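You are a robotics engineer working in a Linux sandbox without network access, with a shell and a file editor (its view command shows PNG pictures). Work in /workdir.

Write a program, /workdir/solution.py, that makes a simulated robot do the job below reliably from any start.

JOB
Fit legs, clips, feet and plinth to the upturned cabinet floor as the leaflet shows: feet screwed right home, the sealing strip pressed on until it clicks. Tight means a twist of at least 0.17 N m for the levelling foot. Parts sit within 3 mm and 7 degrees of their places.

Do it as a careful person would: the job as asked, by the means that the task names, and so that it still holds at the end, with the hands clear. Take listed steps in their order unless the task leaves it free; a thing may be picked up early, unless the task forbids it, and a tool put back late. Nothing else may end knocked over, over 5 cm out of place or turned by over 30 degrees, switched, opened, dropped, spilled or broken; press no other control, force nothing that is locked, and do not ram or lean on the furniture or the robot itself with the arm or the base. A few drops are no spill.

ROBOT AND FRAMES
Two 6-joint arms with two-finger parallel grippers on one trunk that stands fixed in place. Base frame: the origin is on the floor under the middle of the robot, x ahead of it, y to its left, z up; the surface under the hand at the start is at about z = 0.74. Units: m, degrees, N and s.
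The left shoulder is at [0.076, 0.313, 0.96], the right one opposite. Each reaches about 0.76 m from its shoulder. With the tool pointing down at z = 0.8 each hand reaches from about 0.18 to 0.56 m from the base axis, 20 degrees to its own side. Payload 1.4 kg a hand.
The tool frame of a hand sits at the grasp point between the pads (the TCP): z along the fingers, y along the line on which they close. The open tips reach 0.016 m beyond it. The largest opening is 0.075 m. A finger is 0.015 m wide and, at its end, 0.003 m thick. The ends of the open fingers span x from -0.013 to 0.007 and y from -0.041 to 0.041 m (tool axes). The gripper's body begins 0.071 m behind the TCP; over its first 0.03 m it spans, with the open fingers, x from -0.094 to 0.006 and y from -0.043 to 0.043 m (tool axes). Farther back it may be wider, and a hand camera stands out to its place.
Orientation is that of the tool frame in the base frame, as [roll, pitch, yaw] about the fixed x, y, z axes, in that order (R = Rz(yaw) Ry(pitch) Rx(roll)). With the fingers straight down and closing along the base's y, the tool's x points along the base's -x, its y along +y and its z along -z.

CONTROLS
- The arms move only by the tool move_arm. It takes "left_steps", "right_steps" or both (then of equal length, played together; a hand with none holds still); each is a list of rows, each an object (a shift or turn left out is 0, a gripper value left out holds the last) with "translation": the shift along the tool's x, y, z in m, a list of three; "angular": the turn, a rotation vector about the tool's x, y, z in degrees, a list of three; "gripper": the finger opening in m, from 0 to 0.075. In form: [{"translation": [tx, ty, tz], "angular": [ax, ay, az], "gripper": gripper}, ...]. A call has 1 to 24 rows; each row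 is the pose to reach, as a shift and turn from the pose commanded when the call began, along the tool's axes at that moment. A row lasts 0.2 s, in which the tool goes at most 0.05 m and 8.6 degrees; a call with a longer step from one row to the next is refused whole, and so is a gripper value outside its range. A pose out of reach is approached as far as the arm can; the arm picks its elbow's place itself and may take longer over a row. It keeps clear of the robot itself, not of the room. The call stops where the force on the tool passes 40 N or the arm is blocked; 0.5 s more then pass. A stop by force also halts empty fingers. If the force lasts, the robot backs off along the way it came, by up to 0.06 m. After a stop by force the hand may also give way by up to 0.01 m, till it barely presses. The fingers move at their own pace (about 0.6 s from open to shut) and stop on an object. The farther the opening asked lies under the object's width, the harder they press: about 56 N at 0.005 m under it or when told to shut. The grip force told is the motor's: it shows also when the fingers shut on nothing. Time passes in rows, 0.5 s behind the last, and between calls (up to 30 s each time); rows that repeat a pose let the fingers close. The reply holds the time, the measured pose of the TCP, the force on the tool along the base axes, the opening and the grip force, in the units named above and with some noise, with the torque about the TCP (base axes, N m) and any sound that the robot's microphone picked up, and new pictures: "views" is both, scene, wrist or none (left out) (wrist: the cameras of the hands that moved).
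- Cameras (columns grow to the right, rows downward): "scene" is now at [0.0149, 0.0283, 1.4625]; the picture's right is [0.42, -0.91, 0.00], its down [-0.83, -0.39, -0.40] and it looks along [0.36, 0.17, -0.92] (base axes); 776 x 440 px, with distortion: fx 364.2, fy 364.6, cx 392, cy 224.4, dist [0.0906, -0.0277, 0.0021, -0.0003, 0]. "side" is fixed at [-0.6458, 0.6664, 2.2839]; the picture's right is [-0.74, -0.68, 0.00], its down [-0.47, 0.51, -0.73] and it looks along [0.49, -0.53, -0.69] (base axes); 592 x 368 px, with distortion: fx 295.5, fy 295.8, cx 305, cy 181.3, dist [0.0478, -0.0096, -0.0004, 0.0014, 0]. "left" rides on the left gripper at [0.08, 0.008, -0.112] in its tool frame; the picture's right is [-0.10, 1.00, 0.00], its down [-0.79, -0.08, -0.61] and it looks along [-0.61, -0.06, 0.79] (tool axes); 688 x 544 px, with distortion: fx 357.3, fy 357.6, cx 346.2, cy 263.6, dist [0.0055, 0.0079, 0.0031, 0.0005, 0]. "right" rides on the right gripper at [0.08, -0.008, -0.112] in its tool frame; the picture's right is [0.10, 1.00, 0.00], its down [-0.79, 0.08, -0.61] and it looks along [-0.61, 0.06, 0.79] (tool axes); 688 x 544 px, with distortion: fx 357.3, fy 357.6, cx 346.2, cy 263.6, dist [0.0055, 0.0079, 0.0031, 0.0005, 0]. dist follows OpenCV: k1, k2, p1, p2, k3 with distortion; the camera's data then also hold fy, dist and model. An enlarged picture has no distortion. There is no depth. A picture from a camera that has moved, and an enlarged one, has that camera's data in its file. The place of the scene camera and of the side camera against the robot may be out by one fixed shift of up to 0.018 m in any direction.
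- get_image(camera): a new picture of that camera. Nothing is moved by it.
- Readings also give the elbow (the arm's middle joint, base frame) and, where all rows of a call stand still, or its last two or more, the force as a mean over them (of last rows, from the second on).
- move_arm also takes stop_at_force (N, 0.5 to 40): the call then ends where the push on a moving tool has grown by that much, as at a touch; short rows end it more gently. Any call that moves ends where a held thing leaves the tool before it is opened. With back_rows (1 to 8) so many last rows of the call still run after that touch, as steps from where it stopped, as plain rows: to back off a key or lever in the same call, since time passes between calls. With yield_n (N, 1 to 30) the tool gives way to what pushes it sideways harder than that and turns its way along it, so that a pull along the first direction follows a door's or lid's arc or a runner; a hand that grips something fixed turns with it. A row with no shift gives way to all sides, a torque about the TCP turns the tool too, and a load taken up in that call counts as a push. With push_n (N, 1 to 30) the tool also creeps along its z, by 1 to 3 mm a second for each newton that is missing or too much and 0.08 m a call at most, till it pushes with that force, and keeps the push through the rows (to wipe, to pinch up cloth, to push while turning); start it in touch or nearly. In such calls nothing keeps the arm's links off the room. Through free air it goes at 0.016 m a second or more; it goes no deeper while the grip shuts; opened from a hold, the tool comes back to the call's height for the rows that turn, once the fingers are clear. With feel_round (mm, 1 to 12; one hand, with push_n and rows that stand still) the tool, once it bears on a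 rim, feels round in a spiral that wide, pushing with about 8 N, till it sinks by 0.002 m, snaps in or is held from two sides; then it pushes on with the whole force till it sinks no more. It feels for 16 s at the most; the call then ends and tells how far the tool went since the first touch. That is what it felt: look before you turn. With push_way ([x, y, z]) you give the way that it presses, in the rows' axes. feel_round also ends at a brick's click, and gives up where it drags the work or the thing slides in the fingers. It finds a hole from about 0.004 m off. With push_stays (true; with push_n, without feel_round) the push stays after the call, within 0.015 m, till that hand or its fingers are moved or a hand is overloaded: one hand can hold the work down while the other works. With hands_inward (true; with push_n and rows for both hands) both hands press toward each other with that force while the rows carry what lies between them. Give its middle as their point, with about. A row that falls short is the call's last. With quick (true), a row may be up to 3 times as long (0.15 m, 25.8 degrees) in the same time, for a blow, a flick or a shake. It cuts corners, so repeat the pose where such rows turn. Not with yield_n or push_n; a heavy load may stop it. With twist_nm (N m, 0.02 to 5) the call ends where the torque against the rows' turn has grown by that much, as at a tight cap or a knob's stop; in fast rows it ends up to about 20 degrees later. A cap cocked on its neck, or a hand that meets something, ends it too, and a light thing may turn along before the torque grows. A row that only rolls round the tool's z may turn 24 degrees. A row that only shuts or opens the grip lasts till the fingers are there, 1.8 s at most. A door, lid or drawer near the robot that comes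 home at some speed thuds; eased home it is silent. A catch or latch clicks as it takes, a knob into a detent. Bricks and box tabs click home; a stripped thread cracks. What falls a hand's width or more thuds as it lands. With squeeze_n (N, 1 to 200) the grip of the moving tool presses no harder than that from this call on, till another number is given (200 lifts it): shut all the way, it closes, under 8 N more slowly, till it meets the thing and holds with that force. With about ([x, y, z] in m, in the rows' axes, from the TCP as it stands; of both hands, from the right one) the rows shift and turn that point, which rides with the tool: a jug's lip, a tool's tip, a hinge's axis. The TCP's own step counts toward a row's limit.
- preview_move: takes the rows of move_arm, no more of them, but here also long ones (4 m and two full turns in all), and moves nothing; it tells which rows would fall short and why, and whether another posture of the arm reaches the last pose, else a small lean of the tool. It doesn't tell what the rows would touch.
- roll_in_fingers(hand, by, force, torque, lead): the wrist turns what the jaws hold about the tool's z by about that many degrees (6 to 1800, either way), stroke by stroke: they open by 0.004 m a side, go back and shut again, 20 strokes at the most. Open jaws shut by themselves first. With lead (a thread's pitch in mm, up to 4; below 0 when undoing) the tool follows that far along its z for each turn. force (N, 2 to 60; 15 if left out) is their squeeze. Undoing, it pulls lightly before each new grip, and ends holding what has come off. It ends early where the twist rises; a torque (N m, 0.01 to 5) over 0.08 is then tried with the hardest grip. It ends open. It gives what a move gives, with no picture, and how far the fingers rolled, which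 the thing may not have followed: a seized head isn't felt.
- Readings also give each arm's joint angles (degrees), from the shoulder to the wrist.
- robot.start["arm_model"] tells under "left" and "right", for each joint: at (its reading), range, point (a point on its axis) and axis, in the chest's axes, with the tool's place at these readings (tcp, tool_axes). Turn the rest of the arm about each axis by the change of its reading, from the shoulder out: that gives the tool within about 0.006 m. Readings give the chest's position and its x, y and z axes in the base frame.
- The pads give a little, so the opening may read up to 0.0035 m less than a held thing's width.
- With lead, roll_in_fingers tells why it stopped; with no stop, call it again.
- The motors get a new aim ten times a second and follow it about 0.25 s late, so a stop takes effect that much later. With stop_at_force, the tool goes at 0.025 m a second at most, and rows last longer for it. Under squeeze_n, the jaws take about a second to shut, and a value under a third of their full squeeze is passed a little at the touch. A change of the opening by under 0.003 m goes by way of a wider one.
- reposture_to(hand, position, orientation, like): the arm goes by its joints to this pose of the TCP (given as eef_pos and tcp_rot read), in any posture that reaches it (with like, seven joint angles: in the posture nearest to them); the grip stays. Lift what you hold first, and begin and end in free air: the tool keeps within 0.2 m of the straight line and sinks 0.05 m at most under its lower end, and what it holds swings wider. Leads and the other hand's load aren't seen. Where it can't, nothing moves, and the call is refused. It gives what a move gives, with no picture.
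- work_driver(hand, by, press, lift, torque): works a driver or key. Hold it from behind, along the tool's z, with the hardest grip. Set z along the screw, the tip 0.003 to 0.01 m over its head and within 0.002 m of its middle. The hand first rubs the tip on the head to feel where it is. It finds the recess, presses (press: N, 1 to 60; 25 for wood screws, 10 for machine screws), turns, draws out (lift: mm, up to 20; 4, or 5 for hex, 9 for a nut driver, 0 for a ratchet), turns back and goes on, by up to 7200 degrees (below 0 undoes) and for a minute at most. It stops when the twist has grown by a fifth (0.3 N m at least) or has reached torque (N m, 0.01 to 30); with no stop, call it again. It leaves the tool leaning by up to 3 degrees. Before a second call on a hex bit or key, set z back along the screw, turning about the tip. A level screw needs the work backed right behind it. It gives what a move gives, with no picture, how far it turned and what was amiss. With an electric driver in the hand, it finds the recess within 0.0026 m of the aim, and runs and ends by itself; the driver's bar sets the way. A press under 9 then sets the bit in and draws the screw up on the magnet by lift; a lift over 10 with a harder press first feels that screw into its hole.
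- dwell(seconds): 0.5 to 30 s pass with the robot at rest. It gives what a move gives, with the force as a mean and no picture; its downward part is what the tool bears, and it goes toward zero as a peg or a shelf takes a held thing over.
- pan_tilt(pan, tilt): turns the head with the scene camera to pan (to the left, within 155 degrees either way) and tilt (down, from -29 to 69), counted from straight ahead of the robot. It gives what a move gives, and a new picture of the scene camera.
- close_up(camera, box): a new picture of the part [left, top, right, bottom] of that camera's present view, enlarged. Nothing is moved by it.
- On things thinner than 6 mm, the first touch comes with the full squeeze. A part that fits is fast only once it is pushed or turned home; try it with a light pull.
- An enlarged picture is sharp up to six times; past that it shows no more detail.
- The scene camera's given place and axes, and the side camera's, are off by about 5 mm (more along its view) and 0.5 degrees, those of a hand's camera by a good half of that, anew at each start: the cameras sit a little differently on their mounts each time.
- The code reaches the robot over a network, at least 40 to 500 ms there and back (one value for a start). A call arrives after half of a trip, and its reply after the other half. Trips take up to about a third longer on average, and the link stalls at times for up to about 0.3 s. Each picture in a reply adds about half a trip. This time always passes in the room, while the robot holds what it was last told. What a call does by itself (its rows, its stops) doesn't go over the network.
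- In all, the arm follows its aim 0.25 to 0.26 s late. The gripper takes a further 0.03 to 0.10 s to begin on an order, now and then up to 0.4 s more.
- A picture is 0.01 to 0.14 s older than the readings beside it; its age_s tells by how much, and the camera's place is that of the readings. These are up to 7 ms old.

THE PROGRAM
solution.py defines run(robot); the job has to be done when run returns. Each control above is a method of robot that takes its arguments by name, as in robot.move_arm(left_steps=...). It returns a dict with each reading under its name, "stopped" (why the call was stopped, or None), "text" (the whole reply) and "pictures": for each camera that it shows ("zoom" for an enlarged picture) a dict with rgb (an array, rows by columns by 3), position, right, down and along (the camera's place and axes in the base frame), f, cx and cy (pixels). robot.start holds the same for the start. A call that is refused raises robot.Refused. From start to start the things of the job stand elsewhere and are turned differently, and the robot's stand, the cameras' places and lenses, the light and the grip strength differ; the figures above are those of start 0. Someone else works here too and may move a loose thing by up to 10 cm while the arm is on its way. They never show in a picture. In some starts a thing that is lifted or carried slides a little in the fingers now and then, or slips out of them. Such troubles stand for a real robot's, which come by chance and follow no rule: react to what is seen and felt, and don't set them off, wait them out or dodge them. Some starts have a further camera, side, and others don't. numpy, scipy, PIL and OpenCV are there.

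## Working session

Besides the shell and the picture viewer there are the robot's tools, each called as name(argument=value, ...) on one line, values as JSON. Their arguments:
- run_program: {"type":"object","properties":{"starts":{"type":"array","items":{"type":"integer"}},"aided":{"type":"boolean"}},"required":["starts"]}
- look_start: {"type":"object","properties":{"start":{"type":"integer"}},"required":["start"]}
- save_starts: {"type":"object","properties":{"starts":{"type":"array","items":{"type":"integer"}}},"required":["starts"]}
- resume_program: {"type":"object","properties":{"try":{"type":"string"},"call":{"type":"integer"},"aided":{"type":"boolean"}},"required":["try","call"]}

Start 0 reads:
t: 0.0
left_eef_pos: [0.2412, 0.4828, 1.0006]
left_tcp_rot: [179.5, -0.1, -179.5]
left_ft_force: [0.2, -0.5, 0.1]
left_moment: [0.01, 0.0, 0.0]
left_width: 0.075
left_grasp_force: 0.0
left_joint angles: [-38.9, 3.9, 0.0, 96.0, 80.0, 90.4, -38.4]
left_elbow: [0.0891, 0.324, 1.2231]
right_eef_pos: [0.2666, -0.0588, 0.9616]
right_tcp_rot: [179.4, -0.1, -179.4]
right_ft_force: [0.5, -0.3, 0.9]
right_moment: [0.0, -0.01, -0.01]
right_width: 0.075
right_grasp_force: 0.0
right_joint angles: [43.7, 16.4, 0.0, 90.0, 73.3, 89.5, 43.1]
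right_elbow: [0.128, -0.2349, 1.2129]
chest position: [-0.0002, -0.0001, 0.9601]
chest axes: [[1.0, -0.0002, 0.0], [0.0002, 1.0, 0.0], [0.0, 0.0, 1.0]]
head pan, tilt: [24.9, 66.7]
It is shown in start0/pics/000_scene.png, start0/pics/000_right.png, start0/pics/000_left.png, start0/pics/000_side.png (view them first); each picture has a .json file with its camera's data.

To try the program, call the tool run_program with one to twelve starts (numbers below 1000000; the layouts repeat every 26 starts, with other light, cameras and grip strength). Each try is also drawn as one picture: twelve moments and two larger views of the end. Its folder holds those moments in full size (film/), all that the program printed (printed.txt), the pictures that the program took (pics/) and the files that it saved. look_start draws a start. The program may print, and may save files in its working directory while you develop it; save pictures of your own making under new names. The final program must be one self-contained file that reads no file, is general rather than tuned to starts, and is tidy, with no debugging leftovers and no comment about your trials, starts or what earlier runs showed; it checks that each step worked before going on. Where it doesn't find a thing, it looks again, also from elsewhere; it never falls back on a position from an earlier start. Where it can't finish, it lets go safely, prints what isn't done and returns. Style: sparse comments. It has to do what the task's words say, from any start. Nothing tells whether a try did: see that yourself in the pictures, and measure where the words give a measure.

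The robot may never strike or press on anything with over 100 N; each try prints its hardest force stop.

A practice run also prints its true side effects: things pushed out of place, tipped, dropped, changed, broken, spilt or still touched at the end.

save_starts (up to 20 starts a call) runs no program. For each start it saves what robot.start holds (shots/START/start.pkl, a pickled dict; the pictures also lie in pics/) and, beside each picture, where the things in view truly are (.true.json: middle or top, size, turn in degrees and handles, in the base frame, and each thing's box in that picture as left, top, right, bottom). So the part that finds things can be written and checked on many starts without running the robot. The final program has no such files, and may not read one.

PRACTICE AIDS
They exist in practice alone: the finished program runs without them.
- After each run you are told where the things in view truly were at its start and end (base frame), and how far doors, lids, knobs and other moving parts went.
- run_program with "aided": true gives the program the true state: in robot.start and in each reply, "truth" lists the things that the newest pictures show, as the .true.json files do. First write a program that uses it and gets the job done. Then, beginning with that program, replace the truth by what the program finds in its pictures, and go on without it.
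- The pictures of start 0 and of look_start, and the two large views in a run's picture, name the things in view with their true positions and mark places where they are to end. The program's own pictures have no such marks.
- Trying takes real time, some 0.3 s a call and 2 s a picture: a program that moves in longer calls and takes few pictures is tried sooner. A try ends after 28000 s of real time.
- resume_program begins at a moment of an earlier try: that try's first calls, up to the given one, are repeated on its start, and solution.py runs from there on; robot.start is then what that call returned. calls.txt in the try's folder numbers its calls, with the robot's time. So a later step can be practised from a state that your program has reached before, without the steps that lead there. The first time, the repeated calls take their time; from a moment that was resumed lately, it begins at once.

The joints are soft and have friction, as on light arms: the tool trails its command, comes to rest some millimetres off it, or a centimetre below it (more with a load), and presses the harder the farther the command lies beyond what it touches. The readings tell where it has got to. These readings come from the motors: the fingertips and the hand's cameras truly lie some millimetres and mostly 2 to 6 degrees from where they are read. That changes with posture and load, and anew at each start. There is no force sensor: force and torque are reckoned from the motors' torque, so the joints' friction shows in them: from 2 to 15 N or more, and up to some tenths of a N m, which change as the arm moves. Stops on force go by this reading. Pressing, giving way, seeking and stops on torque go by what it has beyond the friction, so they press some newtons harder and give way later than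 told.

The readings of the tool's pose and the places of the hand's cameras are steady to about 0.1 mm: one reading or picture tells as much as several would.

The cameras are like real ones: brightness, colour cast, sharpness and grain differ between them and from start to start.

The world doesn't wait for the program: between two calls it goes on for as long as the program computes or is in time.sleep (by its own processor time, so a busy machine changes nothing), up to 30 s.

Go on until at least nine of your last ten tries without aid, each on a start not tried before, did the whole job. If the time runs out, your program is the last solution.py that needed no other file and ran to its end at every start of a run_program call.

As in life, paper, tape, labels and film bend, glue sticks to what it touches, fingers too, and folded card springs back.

```bash
cd /workdir && ls -laR . | head -60 && cat start0/pics/*.json | head -150
```

```text
.:
total 16
drwxr-xr-x  4 agent agent 4096 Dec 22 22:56 .
drwxr-xr-x 22 root  root  4096 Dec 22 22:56 ..
drwxr-xr-x  2 agent agent 4096 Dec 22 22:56 pics
drwxr-xr-x  3 agent agent 4096 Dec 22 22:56 start0

./pics:
total 8
drwxr-xr-x 2 agent agent 4096 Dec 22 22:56 .
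drwxr-xr-x 4 agent agent 4096 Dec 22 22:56 ..

./start0:
total 12
drwxr-xr-x 3 agent agent 4096 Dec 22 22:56 .
drwxr-xr-x 4 agent agent 4096 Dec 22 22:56 ..
drwxr-xr-x 2 agent agent 4096 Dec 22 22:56 pics

./start0/pics:
total 1760
drwxr-xr-x 2 agent agent   4096 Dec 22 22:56 .
drwxr-xr-x 3 agent agent   4096 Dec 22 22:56 ..
-rw-r--r-- 1 agent agent    274 Jan  1  1970 000_left.json
-rw-r--r-- 1 agent agent 548915 Jan  1  1970 000_left.png
-rw-r--r-- 1 agent agent    275 Jan  1  1970 000_right.json
-rw-r--r-- 1 agent agent 411186 Jan  1  1970 000_right.png
-rw-r--r-- 1 agent agent    276 Jan  1  1970 000_scene.json
-rw-r--r-- 1 agent agent 489782 Jan  1  1970 000_scene.png
-rw-r--r-- 1 agent agent    279 Jan  1  1970 000_side.json
-rw-r--r-- 1 agent agent 318563 Jan  1  1970 000_side.png
{"position": [0.1619, 0.4887, 1.1129], "right": [0.0881, 0.9961, 0.0073], "down": [0.79, -0.0744, 0.6086], "along": [0.6067, -0.0478, -0.7935], "f": 357.3, "cx": 346.2, "cy": 263.6, "fy": 357.6, "dist": [0.0055, 0.0079, 0.0031, 0.0005, 0], "model": "radial", "age_s": 0.028}{"position": [0.1867, -0.0694, 1.0737], "right": [-0.1078, 0.9941, 0.0102], "down": [0.7881, 0.0791, 0.6105], "along": [0.606, 0.0739, -0.7919], "f": 357.3, "cx": 346.2, "cy": 263.6, "fy": 357.6, "dist": [0.0055, 0.0079, 0.0031, 0.0005, 0], "model": "radial", "age_s": 0.042}{"position": [0.0149, 0.0283, 1.4625], "right": [0.4209, -0.9071, 0.0], "down": [-0.833, -0.3865, -0.3959], "along": [0.3591, 0.1666, -0.9183], "f": 364.2, "cx": 392.0, "cy": 224.4, "fy": 364.6, "dist": [0.0906, -0.0277, 0.0021, -0.0003, 0], "model": "radial", "age_s": 0.023}{"position": [-0.6458, 0.6664, 2.2839], "right": [-0.7351, -0.6779, 0.0], "down": [-0.4665, 0.5058, -0.7256], "along": [0.4919, -0.5335, -0.6881], "f": 295.5, "cx": 305.0, "cy":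 181.3, "fy": 295.8, "dist": [0.0478, -0.0096, -0.0004, 0.0014, 0], "model": "radial", "age_s": 0.031}
```

View /workdir/start0/pics/000_scene.png

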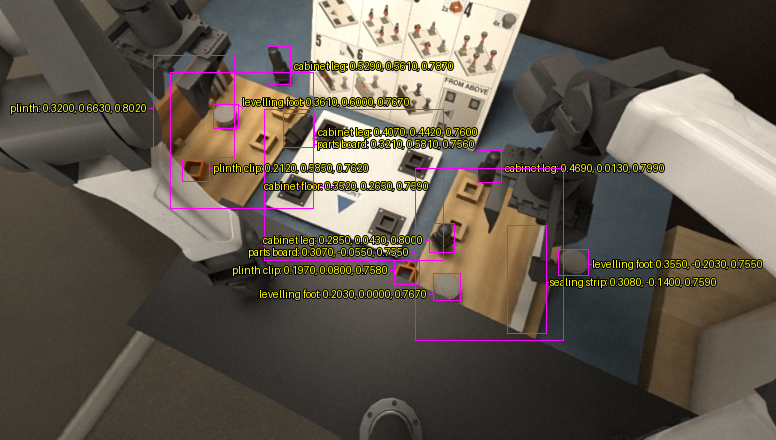

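View /workdir/start0/pics/000_right.png

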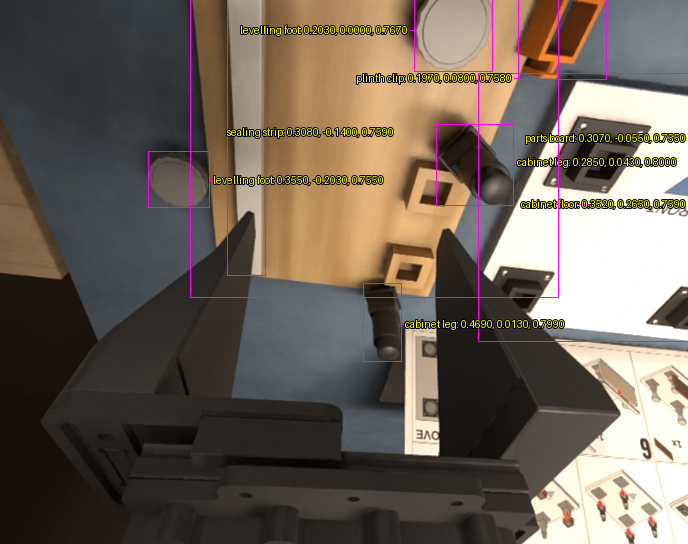

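View /workdir/start0/pics/000_left.png

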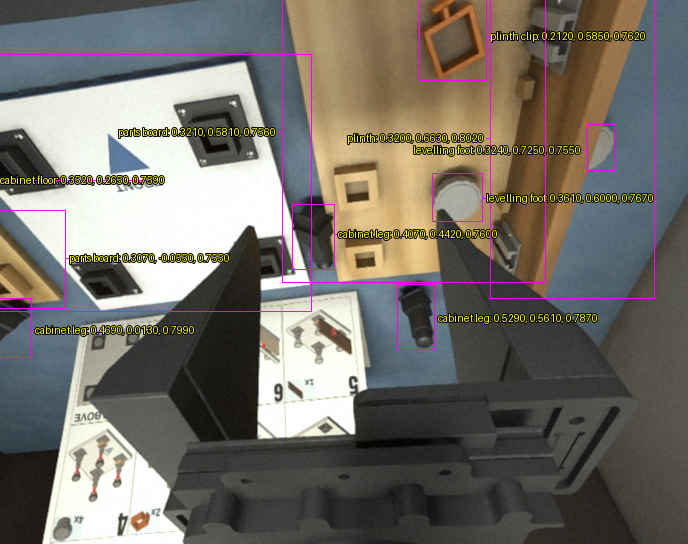

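View /workdir/start0/pics/000_side.png

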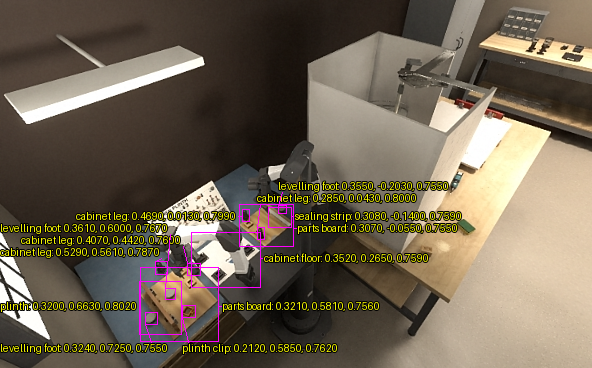

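save_starts(starts=[0,1,2,3,4,5,6,7,8,9,10,11,12])

```text
shots/0: start.pkl, pics/000_scene.true.json, pics/000_right.true.json, pics/000_left.true.json, pics/000_side.true.json
shots/1: start.pkl, pics/000_scene.true.json, pics/000_right.true.json, pics/000_left.true.json, pics/000_side.true.json
shots/2: start.pkl, pics/000_scene.true.json, pics/000_right.true.json, pics/000_left.true.json, pics/000_side.true.json
shots/3: start.pkl, pics/000_scene.true.json, pics/000_right.true.json, pics/000_left.true.json, pics/000_side.true.json
shots/4: start.pkl, pics/000_scene.true.json, pics/000_right.true.json, pics/000_left.true.json, pics/000_side.true.json
shots/5: start.pkl, pics/000_scene.true.json, pics/000_right.true.json, pics/000_left.true.json, pics/000_side.true.json
shots/6: start.pkl, pics/000_scene.true.json, pics/000_right.true.json, pics/000_left.true.json, pics/000_side.true.json
shots/7: start.pkl, pics/000_scene.true.json, pics/000_right.true.json, pics/000_left.true.json, pics/000_side.true.json
shots/8: start.pkl, pics/000_scene.true.json, pics/000_right.true.json, pics/000_left.true.json, pics/000_side.true.json
shots/9: start.pkl, pics/000_scene.true.json, pics/000_right.true.json, pics/000_left.true.json, pics/000_side.true.json
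shots/10: start.pkl, pics/000_scene.true.json, pics/000_right.true.json, pics/000_left.true.json, pics/000_side.true.json
shots/11: start.pkl, pics/000_scene.true.json, pics/000_right.true.json, pics/000_left.true.json
shots/12: start.pkl, pics/000_scene.true.json, pics/000_right.true.json, pics/000_left.true.json, pics/000_side.true.json
```

```bash
cd /workdir && nproc && free -g && python3 -V && python3 -c "
import numpy, scipy, cv2, PIL; print(numpy.__version__, scipy.__version__, cv2.__version__, PIL.__version__)"; pip list 2>/dev/null | head -50; which gcc g++
```

```text
2
               total        used        free      shared  buff/cache   available
Mem:               3           0           3           0           0           3
Swap:              0           0           0
Python 3.13.15
2.3.5 1.16.1 4.12.0 12.3.0which: no gcc in (/usr/local/sbin:/usr/local/bin:/usr/sbin:/usr/bin:/sbin:/bin)
which: no g++ in (/usr/local/sbin:/usr/local/bin:/usr/sbin:/usr/bin:/sbin:/bin)
```

save_starts(starts=[13,14,15,16,17,18,19,20,21,22,23,24,25])

```text
shots/13: start.pkl, pics/000_scene.true.json, pics/000_right.true.json, pics/000_left.true.json, pics/000_side.true.json
shots/14: start.pkl, pics/000_scene.true.json, pics/000_right.true.json, pics/000_left.true.json, pics/000_side.true.json
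shots/15: start.pkl, pics/000_scene.true.json, pics/000_right.true.json, pics/000_left.true.json, pics/000_side.true.json
shots/16: start.pkl, pics/000_scene.true.json, pics/000_right.true.json, pics/000_left.true.json, pics/000_side.true.json
shots/17: start.pkl, pics/000_scene.true.json, pics/000_right.true.json, pics/000_left.true.json
shots/18: start.pkl, pics/000_scene.true.json, pics/000_right.true.json, pics/000_left.true.json, pics/000_side.true.json
shots/19: start.pkl, pics/000_scene.true.json, pics/000_right.true.json, pics/000_left.true.json, pics/000_side.true.json
shots/20: start.pkl, pics/000_scene.true.json, pics/000_right.true.json, pics/000_left.true.json, pics/000_side.true.json
shots/21: start.pkl, pics/000_scene.true.json, pics/000_right.true.json, pics/000_left.true.json, pics/000_side.true.json
shots/22: start.pkl, pics/000_scene.true.json, pics/000_right.true.json, pics/000_left.true.json, pics/000_side.true.json
shots/23: start.pkl, pics/000_scene.true.json, pics/000_right.true.json, pics/000_left.true.json, pics/000_side.true.json
shots/24: start.pkl, pics/000_scene.true.json, pics/000_right.true.json, pics/000_left.true.json, pics/000_side.true.json
shots/25: start.pkl, pics/000_scene.true.json, pics/000_right.true.json, pics/000_left.true.json, pics/000_side.true.json
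```

```bash
cd /workdir && ls shots/0 shots/0/pics && cat shots/0/pics/000_scene.true.json && python3 -c "
import pickle
d=pickle.load(open('shots/0/start.pkl','rb'))
for k,v in d.items():
    if k=='pictures':
        for c,p in v.items(): print(c,{a:(b if a!='rgb' else b.shape) for a,b in p.items()})
    else: print(k,repr(v))
"
```

```text
shots/0:
pics
start.pkl

shots/0/pics:
000_left.json
000_left.png
000_left.true.json
000_right.json
000_right.png
000_right.true.json
000_scene.json
000_scene.png
000_scene.true.json
000_side.json
000_side.png
000_side.true.json
{"time_s": 0.0, "things": [{"name": "cabinet floor", "centre": [0.352, 0.265, 0.759], "size": [0.3, 0.27, 0.038], "yaw": -88.0, "tilt": 0, "foot_top_z": [0.74, 0.778], "box": [264, 109, 443, 260]}, {"name": "cabinet leg", "centre": [0.529, 0.561, 0.787], "size": [0.036, 0.036, 0.094], "yaw": 120.0, "tilt": 0, "foot_top_z": [0.74, 0.834], "box": [267, 46, 290, 84]}, {"name": "plinth clip", "centre": [0.212, 0.585, 0.762], "size": [0.04, 0.051, 0.02], "yaw": -68.0, "tilt": 0, "foot_top_z": [0.752, 0.772], "box": [182, 159, 209, 181]}, {"name": "cabinet leg", "centre": [0.469, 0.013, 0.799], "size": [0.036, 0.036, 0.094], "yaw": -153.0, "tilt": 0, "foot_top_z": [0.752, 0.846], "box": [477, 150, 501, 182]}, {"name": "plinth clip", "centre": [0.197, 0.08, 0.758], "size": [0.04, 0.051, 0.02], "yaw": 91.0, "tilt": 26, "foot_top_z": [0.74, 0.775], "box": [394, 260, 419, 284]}, {"name": "cabinet leg", "centre": [0.407, 0.442, 0.76], "size": [0.036, 0.036, 0.094], "yaw": 108.0, "tilt": 101, "foot_top_z": [0.727, 0.793], "box": [283, 113, 314, 147]}, {"name": "cabinet leg", "centre": [0.285, 0.043, 0.8], "size": [0.036, 0.036, 0.094], "yaw": 146.0, "tilt": 4, "foot_top_z": [0.751, 0.848], "box": [429, 223, 454, 252]},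 {"name": "plinth", "centre": [0.32, 0.663, 0.802], "size": [0.3, 0.028, 0.1], "yaw": -179.0, "tilt": 0, "foot_top_z": [0.752, 0.852], "box": [153, 55, 234, 157]}, {"name": "levelling foot", "centre": [0.324, 0.725, 0.755], "size": [0.05, 0.05, 0.031], "yaw": 2.0, "tilt": 0, "foot_top_z": [0.74, 0.771]}, {"name": "levelling foot", "centre": [0.355, -0.203, 0.755], "size": [0.05, 0.05, 0.031], "yaw": 159.0, "tilt": 0, "foot_top_z": [0.74, 0.771], "box": [558, 249, 588, 275]}, {"name": "levelling foot", "centre": [0.361, 0.6, 0.767], "size": [0.05, 0.05, 0.031], "yaw": -4.0, "tilt": 0, "foot_top_z": [0.752, 0.783], "box": [213, 104, 238, 128]}, {"name": "levelling foot", "centre": [0.203, 0.0, 0.767], "size": [0.05, 0.05, 0.031], "yaw": 112.0, "tilt": 0, "foot_top_z": [0.752, 0.783], "box": [433, 273, 460, 300]}, {"name": "sealing strip", "centre": [0.308, -0.14, 0.759], "size": [0.3, 0.023, 0.014], "yaw": 1.0, "tilt": 0, "foot_top_z": [0.752, 0.766], "box": [507, 225, 546, 333]}, {"name": "parts board", "centre": [0.307, -0.055, 0.755], "size": [0.25, 0.33, 0.031], "yaw": -89.0, "tilt": 0, "foot_top_z": [0.74, 0.771], "box": [415, 168, 563, 340]}, {"name": "parts board", "centre": [0.321, 0.581, 0.756], "size": [0.25, 0.33, 0.032], "yaw": -89.0, "tilt": 0, "foot_top_z": [0.74, 0.772], "box": [170, 72, 313, 208]}]}stopped None
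text 't: 0.0\nleft_eef_pos: [0.2412, 0.4828, 1.0006]\nleft_tcp_rot: [179.5, -0.1, -179.5]\nleft_ft_force: [0.2, -0.5, 0.1]\nleft_moment: [0.01, 0.0, 0.0]\nleft_width: 0.075\nleft_grasp_force: 0.0\nleft_joint angles: [-38.9, 3.9, 0.0, 96.0, 80.0, 90.4, -38.4]\nleft_elbow: [0.0891, 0.324, 1.2231]\nright_eef_pos: [0.2666, -0.0588, 0.9616]\nright_tcp_rot: [179.4, -0.1, -179.4]\nright_ft_force: [0.5, -0.3, 0.9]\nright_moment: [0.0, -0.01, -0.01]\nright_width: 0.075\nright_grasp_force: 0.0\nright_joint angles: [43.7, 16.4, 0.0, 90.0, 73.3, 89.5, 43.1]\nright_elbow: [0.128, -0.2349, 1.2129]\nchest position: [-0.0002, -0.0001, 0.9601]\nchest axes: [[1.0, -0.0002, 0.0], [0.0002, 1.0, 0.0], [0.0, 0.0, 1.0]]\nhead pan, tilt: [24.9, 66.7]'
t 0.0
left_eef_pos [0.2412, 0.4828, 1.0006]
left_tcp_rot [179.5, -0.1, -179.5]
left_ft_force [0.2, -0.5, 0.1]
left_moment [0.01, 0.0, 0.0]
left_width 0.075
left_grasp_force 0.0
left_joint angles [-38.9, 3.9, 0.0, 96.0, 80.0, 90.4, -38.4]
left_elbow [0.0891, 0.324, 1.2231]
right_eef_pos [0.2666, -0.0588, 0.9616]
right_tcp_rot [179.4, -0.1, -179.4]
right_ft_force [0.5, -0.3, 0.9]
right_moment [0.0, -0.01, -0.01]
right_width 0.075
right_grasp_force 0.0
right_joint angles [43.7, 16.4, 0.0, 90.0, 73.3, 89.5, 43.1]
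right_elbow [0.128, -0.2349, 1.2129]
chest position [-0.0002, -0.0001, 0.9601]
chest axes [[1.0, -0.0002, 0.0], [0.0002, 1.0, 0.0], [0.0, 0.0, 1.0]]
head pan, tilt [24.9, 66.7]
scene {'position': array([0.0149, 0.0283, 1.4625]), 'right': array([ 0.4209, -0.9071,  0.    ]), 'down': array([-0.833 , -0.3865, -0.3959]), 'along': array([ 0.3591,  0.1666, -0.9183]), 'f': 364.2, 'cx': 392.0, 'cy': 224.4, 'fy': 364.6, 'dist': array([ 0.0906, -0.0277,  0.0021, -0.0003,  0.    ]), 'model': 'radial', 'age_s': 0.023, 'rgb': (440, 776, 3)}
right {'position': array([ 0.1867, -0.0694,  1.0737]), 'right': array([-0.1078,  0.9941,  0.0102]), 'down': array([0.7881, 0.0791, 0.6105]), 'along': array([ 0.606 ,  0.0739, -0.7919]), 'f': 357.3, 'cx': 346.2, 'cy': 263.6, 'fy': 357.6, 'dist': array([0.0055, 0.0079, 0.0031, 0.0005, 0.    ]), 'model': 'radial', 'age_s': 0.042, 'rgb': (544, 688, 3)}
left {'position': array([0.1619, 0.4887, 1.1129]), 'right': array([0.0881, 0.9961, 0.0073]), 'down': array([ 0.79  , -0.0744,  0.6086]), 'along': array([ 0.6067, -0.0478, -0.7935]), 'f': 357.3, 'cx': 346.2, 'cy': 263.6, 'fy': 357.6, 'dist': array([0.0055, 0.0079, 0.0031, 0.0005, 0.    ]), 'model': 'radial', 'age_s': 0.028, 'rgb': (544, 688, 3)}
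side {'position': array([-0.6458,  0.6664,  2.2839]), 'right': array([-0.7351, -0.6779,  0.    ]), 'down': array([-0.4665,  0.5058, -0.7256]), 'along': array([ 0.4919, -0.5335, -0.6881]), 'f': 295.5, 'cx': 305.0, 'cy': 181.3, 'fy': 295.8, 'dist': array([ 0.0478, -0.0096, -0.0004,  0.0014,  0.    ]), 'model': 'radial', 'age_s': 0.031, 'rgb': (368, 592, 3)}
arm_model {'left': {'at': [-38.94, 3.85, 0.0, 95.96, 79.98, 90.44, -38.39], 'range': [[-148.0, 173.0], [-88.0, 118.0], [0.0, 0.0], [2.0, 175.0], [-88.0, 88.0], [2.0, 178.0], [-118.0, 118.0]], 'point': [[0.06, 0.3, -0.0409], [0.0756, 0.3125, 0.0], [0.0756, 0.3125, 0.0], [0.0894, 0.3237, 0.2634], [0.2851, 0.4818, 0.2808], [0.316, 0.5069, 0.2069], [0.2852, 0.4823, 0.1715]], 'axis': [[0.0, 0.0, -1.0], [-0.6285, 0.7778, 0.0], [0.0, 0.0, 0.0], [-0.6285, 0.7778, 0.0], [-0.6285, 0.7778, 0.0], [0.7778, 0.6285, 0.0037], [0.002, -0.0083, 1.0]], 'slides': [False, False, False, False, False, False, False], 'tcp': [0.241, 0.483, 0.0406], 'tool_axes': [[-1.0, -0.0096, 0.0019], [-0.0096, 0.9999, 0.0084], [-0.002, 0.0083, -1.0]]}, 'right': {'at': [43.74, 16.39, 0.0, 89.96, 73.28, 89.5, 43.12], 'range': [[-148.0, 173.0], [-88.0, 118.0], [0.0, 0.0], [2.0, 175.0], [-88.0, 88.0], [2.0, 178.0], [-118.0, 118.0]], 'point': [[0.06, -0.3, -0.0409], [0.0744, -0.2862, 0.0], [0.0744, -0.2862, 0.0], [0.1283, -0.2346, 0.2533], [0.3103, -0.0604, 0.2419], [0.3392, -0.0328, 0.1681], [0.3107, -0.0597, 0.1326]], 'axis': [[0.0, 0.0, 1.0], [-0.6913, 0.7225, 0.0], [0.0, 0.0, 0.0], [-0.6913, 0.7225, 0.0], [-0.6913, 0.7225, 0.0], [-0.7225, -0.6913, -0.0065], [-0.0014, 0.0108, -0.9999]], 'slides': [False, False, False, False, False, False, False], 'tcp': [0.2665, -0.0588, 0.0016], 'tool_axes': [[-0.9999, -0.0107, 0.0013], [-0.0107, 0.9999, 0.0108], [-0.0014, 0.0108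, -0.9999]]}}
```

```bash
cd /workdir && cat > solution.py <<'EOF'
import numpy as np
from PIL import Image
def run(robot):
    print(robot.start.keys())
    r = robot.pan_tilt(pan=25, tilt=50)
    print(r['text'])
    for box in ([290,30,530,260],[300,60,420,160],[410,60,530,160],[300,140,420,240],[410,140,530,260]):
        r = robot.close_up(camera='scene', box=box)
        print(r['text'])
        p=r['pictures']['zoom']
        print({k:(v if k!='rgb' else v.shape) for k,v in p.items()})
EOF
```

```text
(no output)
```

run_program(starts=[0], aided=true)

```text
start 0: the program ran to its end; ended at 2 s after 6 calls; force stops 0; side effects: none; picture: runs/003_start0/film.png
truly, at the start (base frame, m): cabinet floor middle [0.352, 0.265, 0.759], turned -88.0 degrees; cabinet leg middle [0.529, 0.561, 0.787], turned 120.0 degrees; plinth clip middle [0.212, 0.585, 0.762], turned -68.0 degrees; cabinet leg middle [0.469, 0.013, 0.799], turned -153.0 degrees; plinth clip middle [0.197, 0.08, 0.758], turned 91.0 degrees; cabinet leg middle [0.407, 0.442, 0.76], turned 108.0 degrees; cabinet leg middle [0.285, 0.043, 0.8], turned 146.0 degrees; plinth middle [0.32, 0.663, 0.802], turned -179.0 degrees; levelling foot middle [0.324, 0.725, 0.755], turned 2.0 degrees; levelling foot middle [0.355, -0.203, 0.755], turned 159.0 degrees; levelling foot middle [0.361, 0.6, 0.767], turned -4.0 degrees; levelling foot middle [0.203, 0.0, 0.767], turned 112.0 degrees; sealing strip middle [0.308, -0.14, 0.759], turned 1.0 degrees; parts board middle [0.307, -0.055, 0.755], turned -89.0 degrees; parts board middle [0.321, 0.581, 0.756], turned -89.0 degrees
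truly, at the end (base frame, m): cabinet floor middle [0.352, 0.265, 0.759], turned -88.0 degrees; cabinet leg middle [0.529, 0.561, 0.787], turned 120.0 degrees; plinth clip middle [0.212, 0.585, 0.762], turned -68.0 degrees; cabinet leg middle [0.469, 0.013, 0.799], turned -153.0 degrees; plinth clip middle [0.197, 0.08, 0.758], turned 91.0 degrees; cabinet leg middle [0.407, 0.442, 0.76], turned 108.0 degrees; cabinet leg middle [0.285, 0.043, 0.8], turned 146.0 degrees; plinth middle [0.32, 0.663, 0.802], turned -179.0 degrees; levelling foot middle [0.324, 0.725, 0.755], turned 2.0 degrees; levelling foot middle [0.355, -0.203, 0.755], turned 159.0 degrees; levelling foot middle [0.361, 0.6, 0.767], turned -4.0 degrees; levelling foot middle [0.203, 0.0, 0.767], turned 112.0 degrees; sealing strip middle [0.308, -0.14, 0.759], turned 1.0 degrees; parts board middle [0.307, -0.055, 0.755], turned -89.0 degrees; parts board middle [0.321, 0.581, 0.756], turned -89.0 degrees
ft_grasp_force', 'left_joint angles', 'left_elbow', 'right_eef_pos', 'right_tcp_rot', 'right_ft_force', 'right_moment', 'right_width', 'right_grasp_force', 'right_joint angles', 'right_elbow', 'chest position', 'chest axes', 'head pan, tilt', 'truth', 'pictures', 'arm_model'])
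t: 1.3
left_eef_pos: [0.2411, 0.4829, 1.0006]
left_tcp_rot: [179.5, -0.1, -179.4]
left_ft_force: [-0.2, -0.5, 0.1]
left_moment: [0.0, -0.02, 0.02]
left_width: 0.075
left_grasp_force: 0.2
left_joint angles: [-38.9, 3.9, 0.0, 96.0, 80.0, 90.5, -38.4]
left_elbow: [0.0891, 0.324, 1.2231]
right_eef_pos: [0.2665, -0.0586, 0.9617]
right_tcp_rot: [179.4, -0.1, -179.4]
right_ft_force: [-0.9, -0.4, 0.1]
right_moment: [0.01, 0.01, -0.01]
right_width: 0.075
right_grasp_force: 0.1
right_joint angles: [43.7, 16.4, 0.0, 90.0, 73.3, 89.5, 43.1]
right_elbow: [0.128, -0.2349, 1.2129]
chest position: [-0.0002, -0.0001, 0.9601]
chest axes: [[1.0, 0.0, 0.0], [0.0, 1.0, 0.0], [0.0, 0.0, 1.0]]
head pan, tilt: [24.9, 49.9]
1.96 times; it has an f, cx and cy of its own
{'position': array([0.0365, 0.0383, 1.4858]), 'right': array([ 0.4211, -0.907 ,  0.    ]), 'down': array([-0.694 , -0.3222, -0.6439]), 'along': array([ 0.584 ,  0.2711, -0.7651]), 'f': 713.2, 'cx': 353.6, 'cy': 372.8, 'age_s': 0.027, 'rgb': (443, 776, 3)}
4.52 times; it has an f, cx and cy of its own
{'position': array([0.0365, 0.0383, 1.4858]), 'right': array([ 0.4211, -0.907 ,  0.    ]), 'down': array([-0.694 , -0.3222, -0.6439]), 'along': array([ 0.584 ,  0.2711, -0.7651]), 'f': 1644.6, 'cx': 531.1, 'cy': 730.9, 'age_s': 0.037, 'rgb': (443, 776, 3)}
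4.50 times; it has an f, cx and cy of its own
{'position': array([0.0365, 0.0383, 1.4858]), 'right': array([ 0.4211, -0.907 ,  0.    ]), 'down': array([-0.694 , -0.3222, -0.6439]), 'along': array([ 0.584 ,  0.2711, -0.7651]), 'f': 1639.3, 'cx': 41.6, 'cy': 728.6, 'age_s': 0.037, 'rgb': (443, 776, 3)}
4.44 times; it has an f, cx and cy of its own
{'position': array([0.0365, 0.0383, 1.4858]), 'right': array([ 0.4211, -0.907 ,  0.    ]), 'down': array([-0.694 , -0.3222, -0.6439]), 'along': array([ 0.584 ,  0.2711, -0.7651]), 'f': 1618.4, 'cx': 528.8, 'cy': 373.2, 'age_s': 0.037, 'rgb': (443, 776, 3)}
3.70 times; it has an f, cx and cy of its own
{'position': array([0.0365, 0.0383, 1.4858]), 'right': array([ 0.4211, -0.907 ,  0.    ]), 'down': array([-0.694 , -0.3222, -0.6439]), 'along': array([ 0.584 ,  0.2711, -0.7651]), 'f': 1348.3, 'cx': 102.2, 'cy': 310.9, 'age_s': 0.037, 'rgb': (443, 776, 3)}
```

```bash
cd /workdir && ls -R runs/003_start0 && cat runs/003_start0/calls.txt
```

```text
runs/003_start0:
calls.txt
film
film.png
pics
printed.txt
solution.py

runs/003_start0/film:
00_0s.png
01_0s.png
02_0s.png
03_1s.png
04_1s.png
05_1s.png
06_1s.png
07_1s.png
08_1s.png
09_2s.png
10_2s.png
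11_2s.png

runs/003_start0/pics:
000_left.json
000_left.png
000_right.json
000_right.png
000_scene.json
000_scene.png
000_side.json
000_side.png
001_scene.json
001_scene.png
002_zoom.json
002_zoom.png
003_zoom.json
003_zoom.png
004_zoom.json
004_zoom.png
005_zoom.json
005_zoom.png
006_zoom.json
006_zoom.png
1 1.3 s pan_tilt
2 1.4 s close_up
3 1.5 s close_up
4 1.6 s close_up
5 1.7 s close_up
6 1.8 s close_up
```

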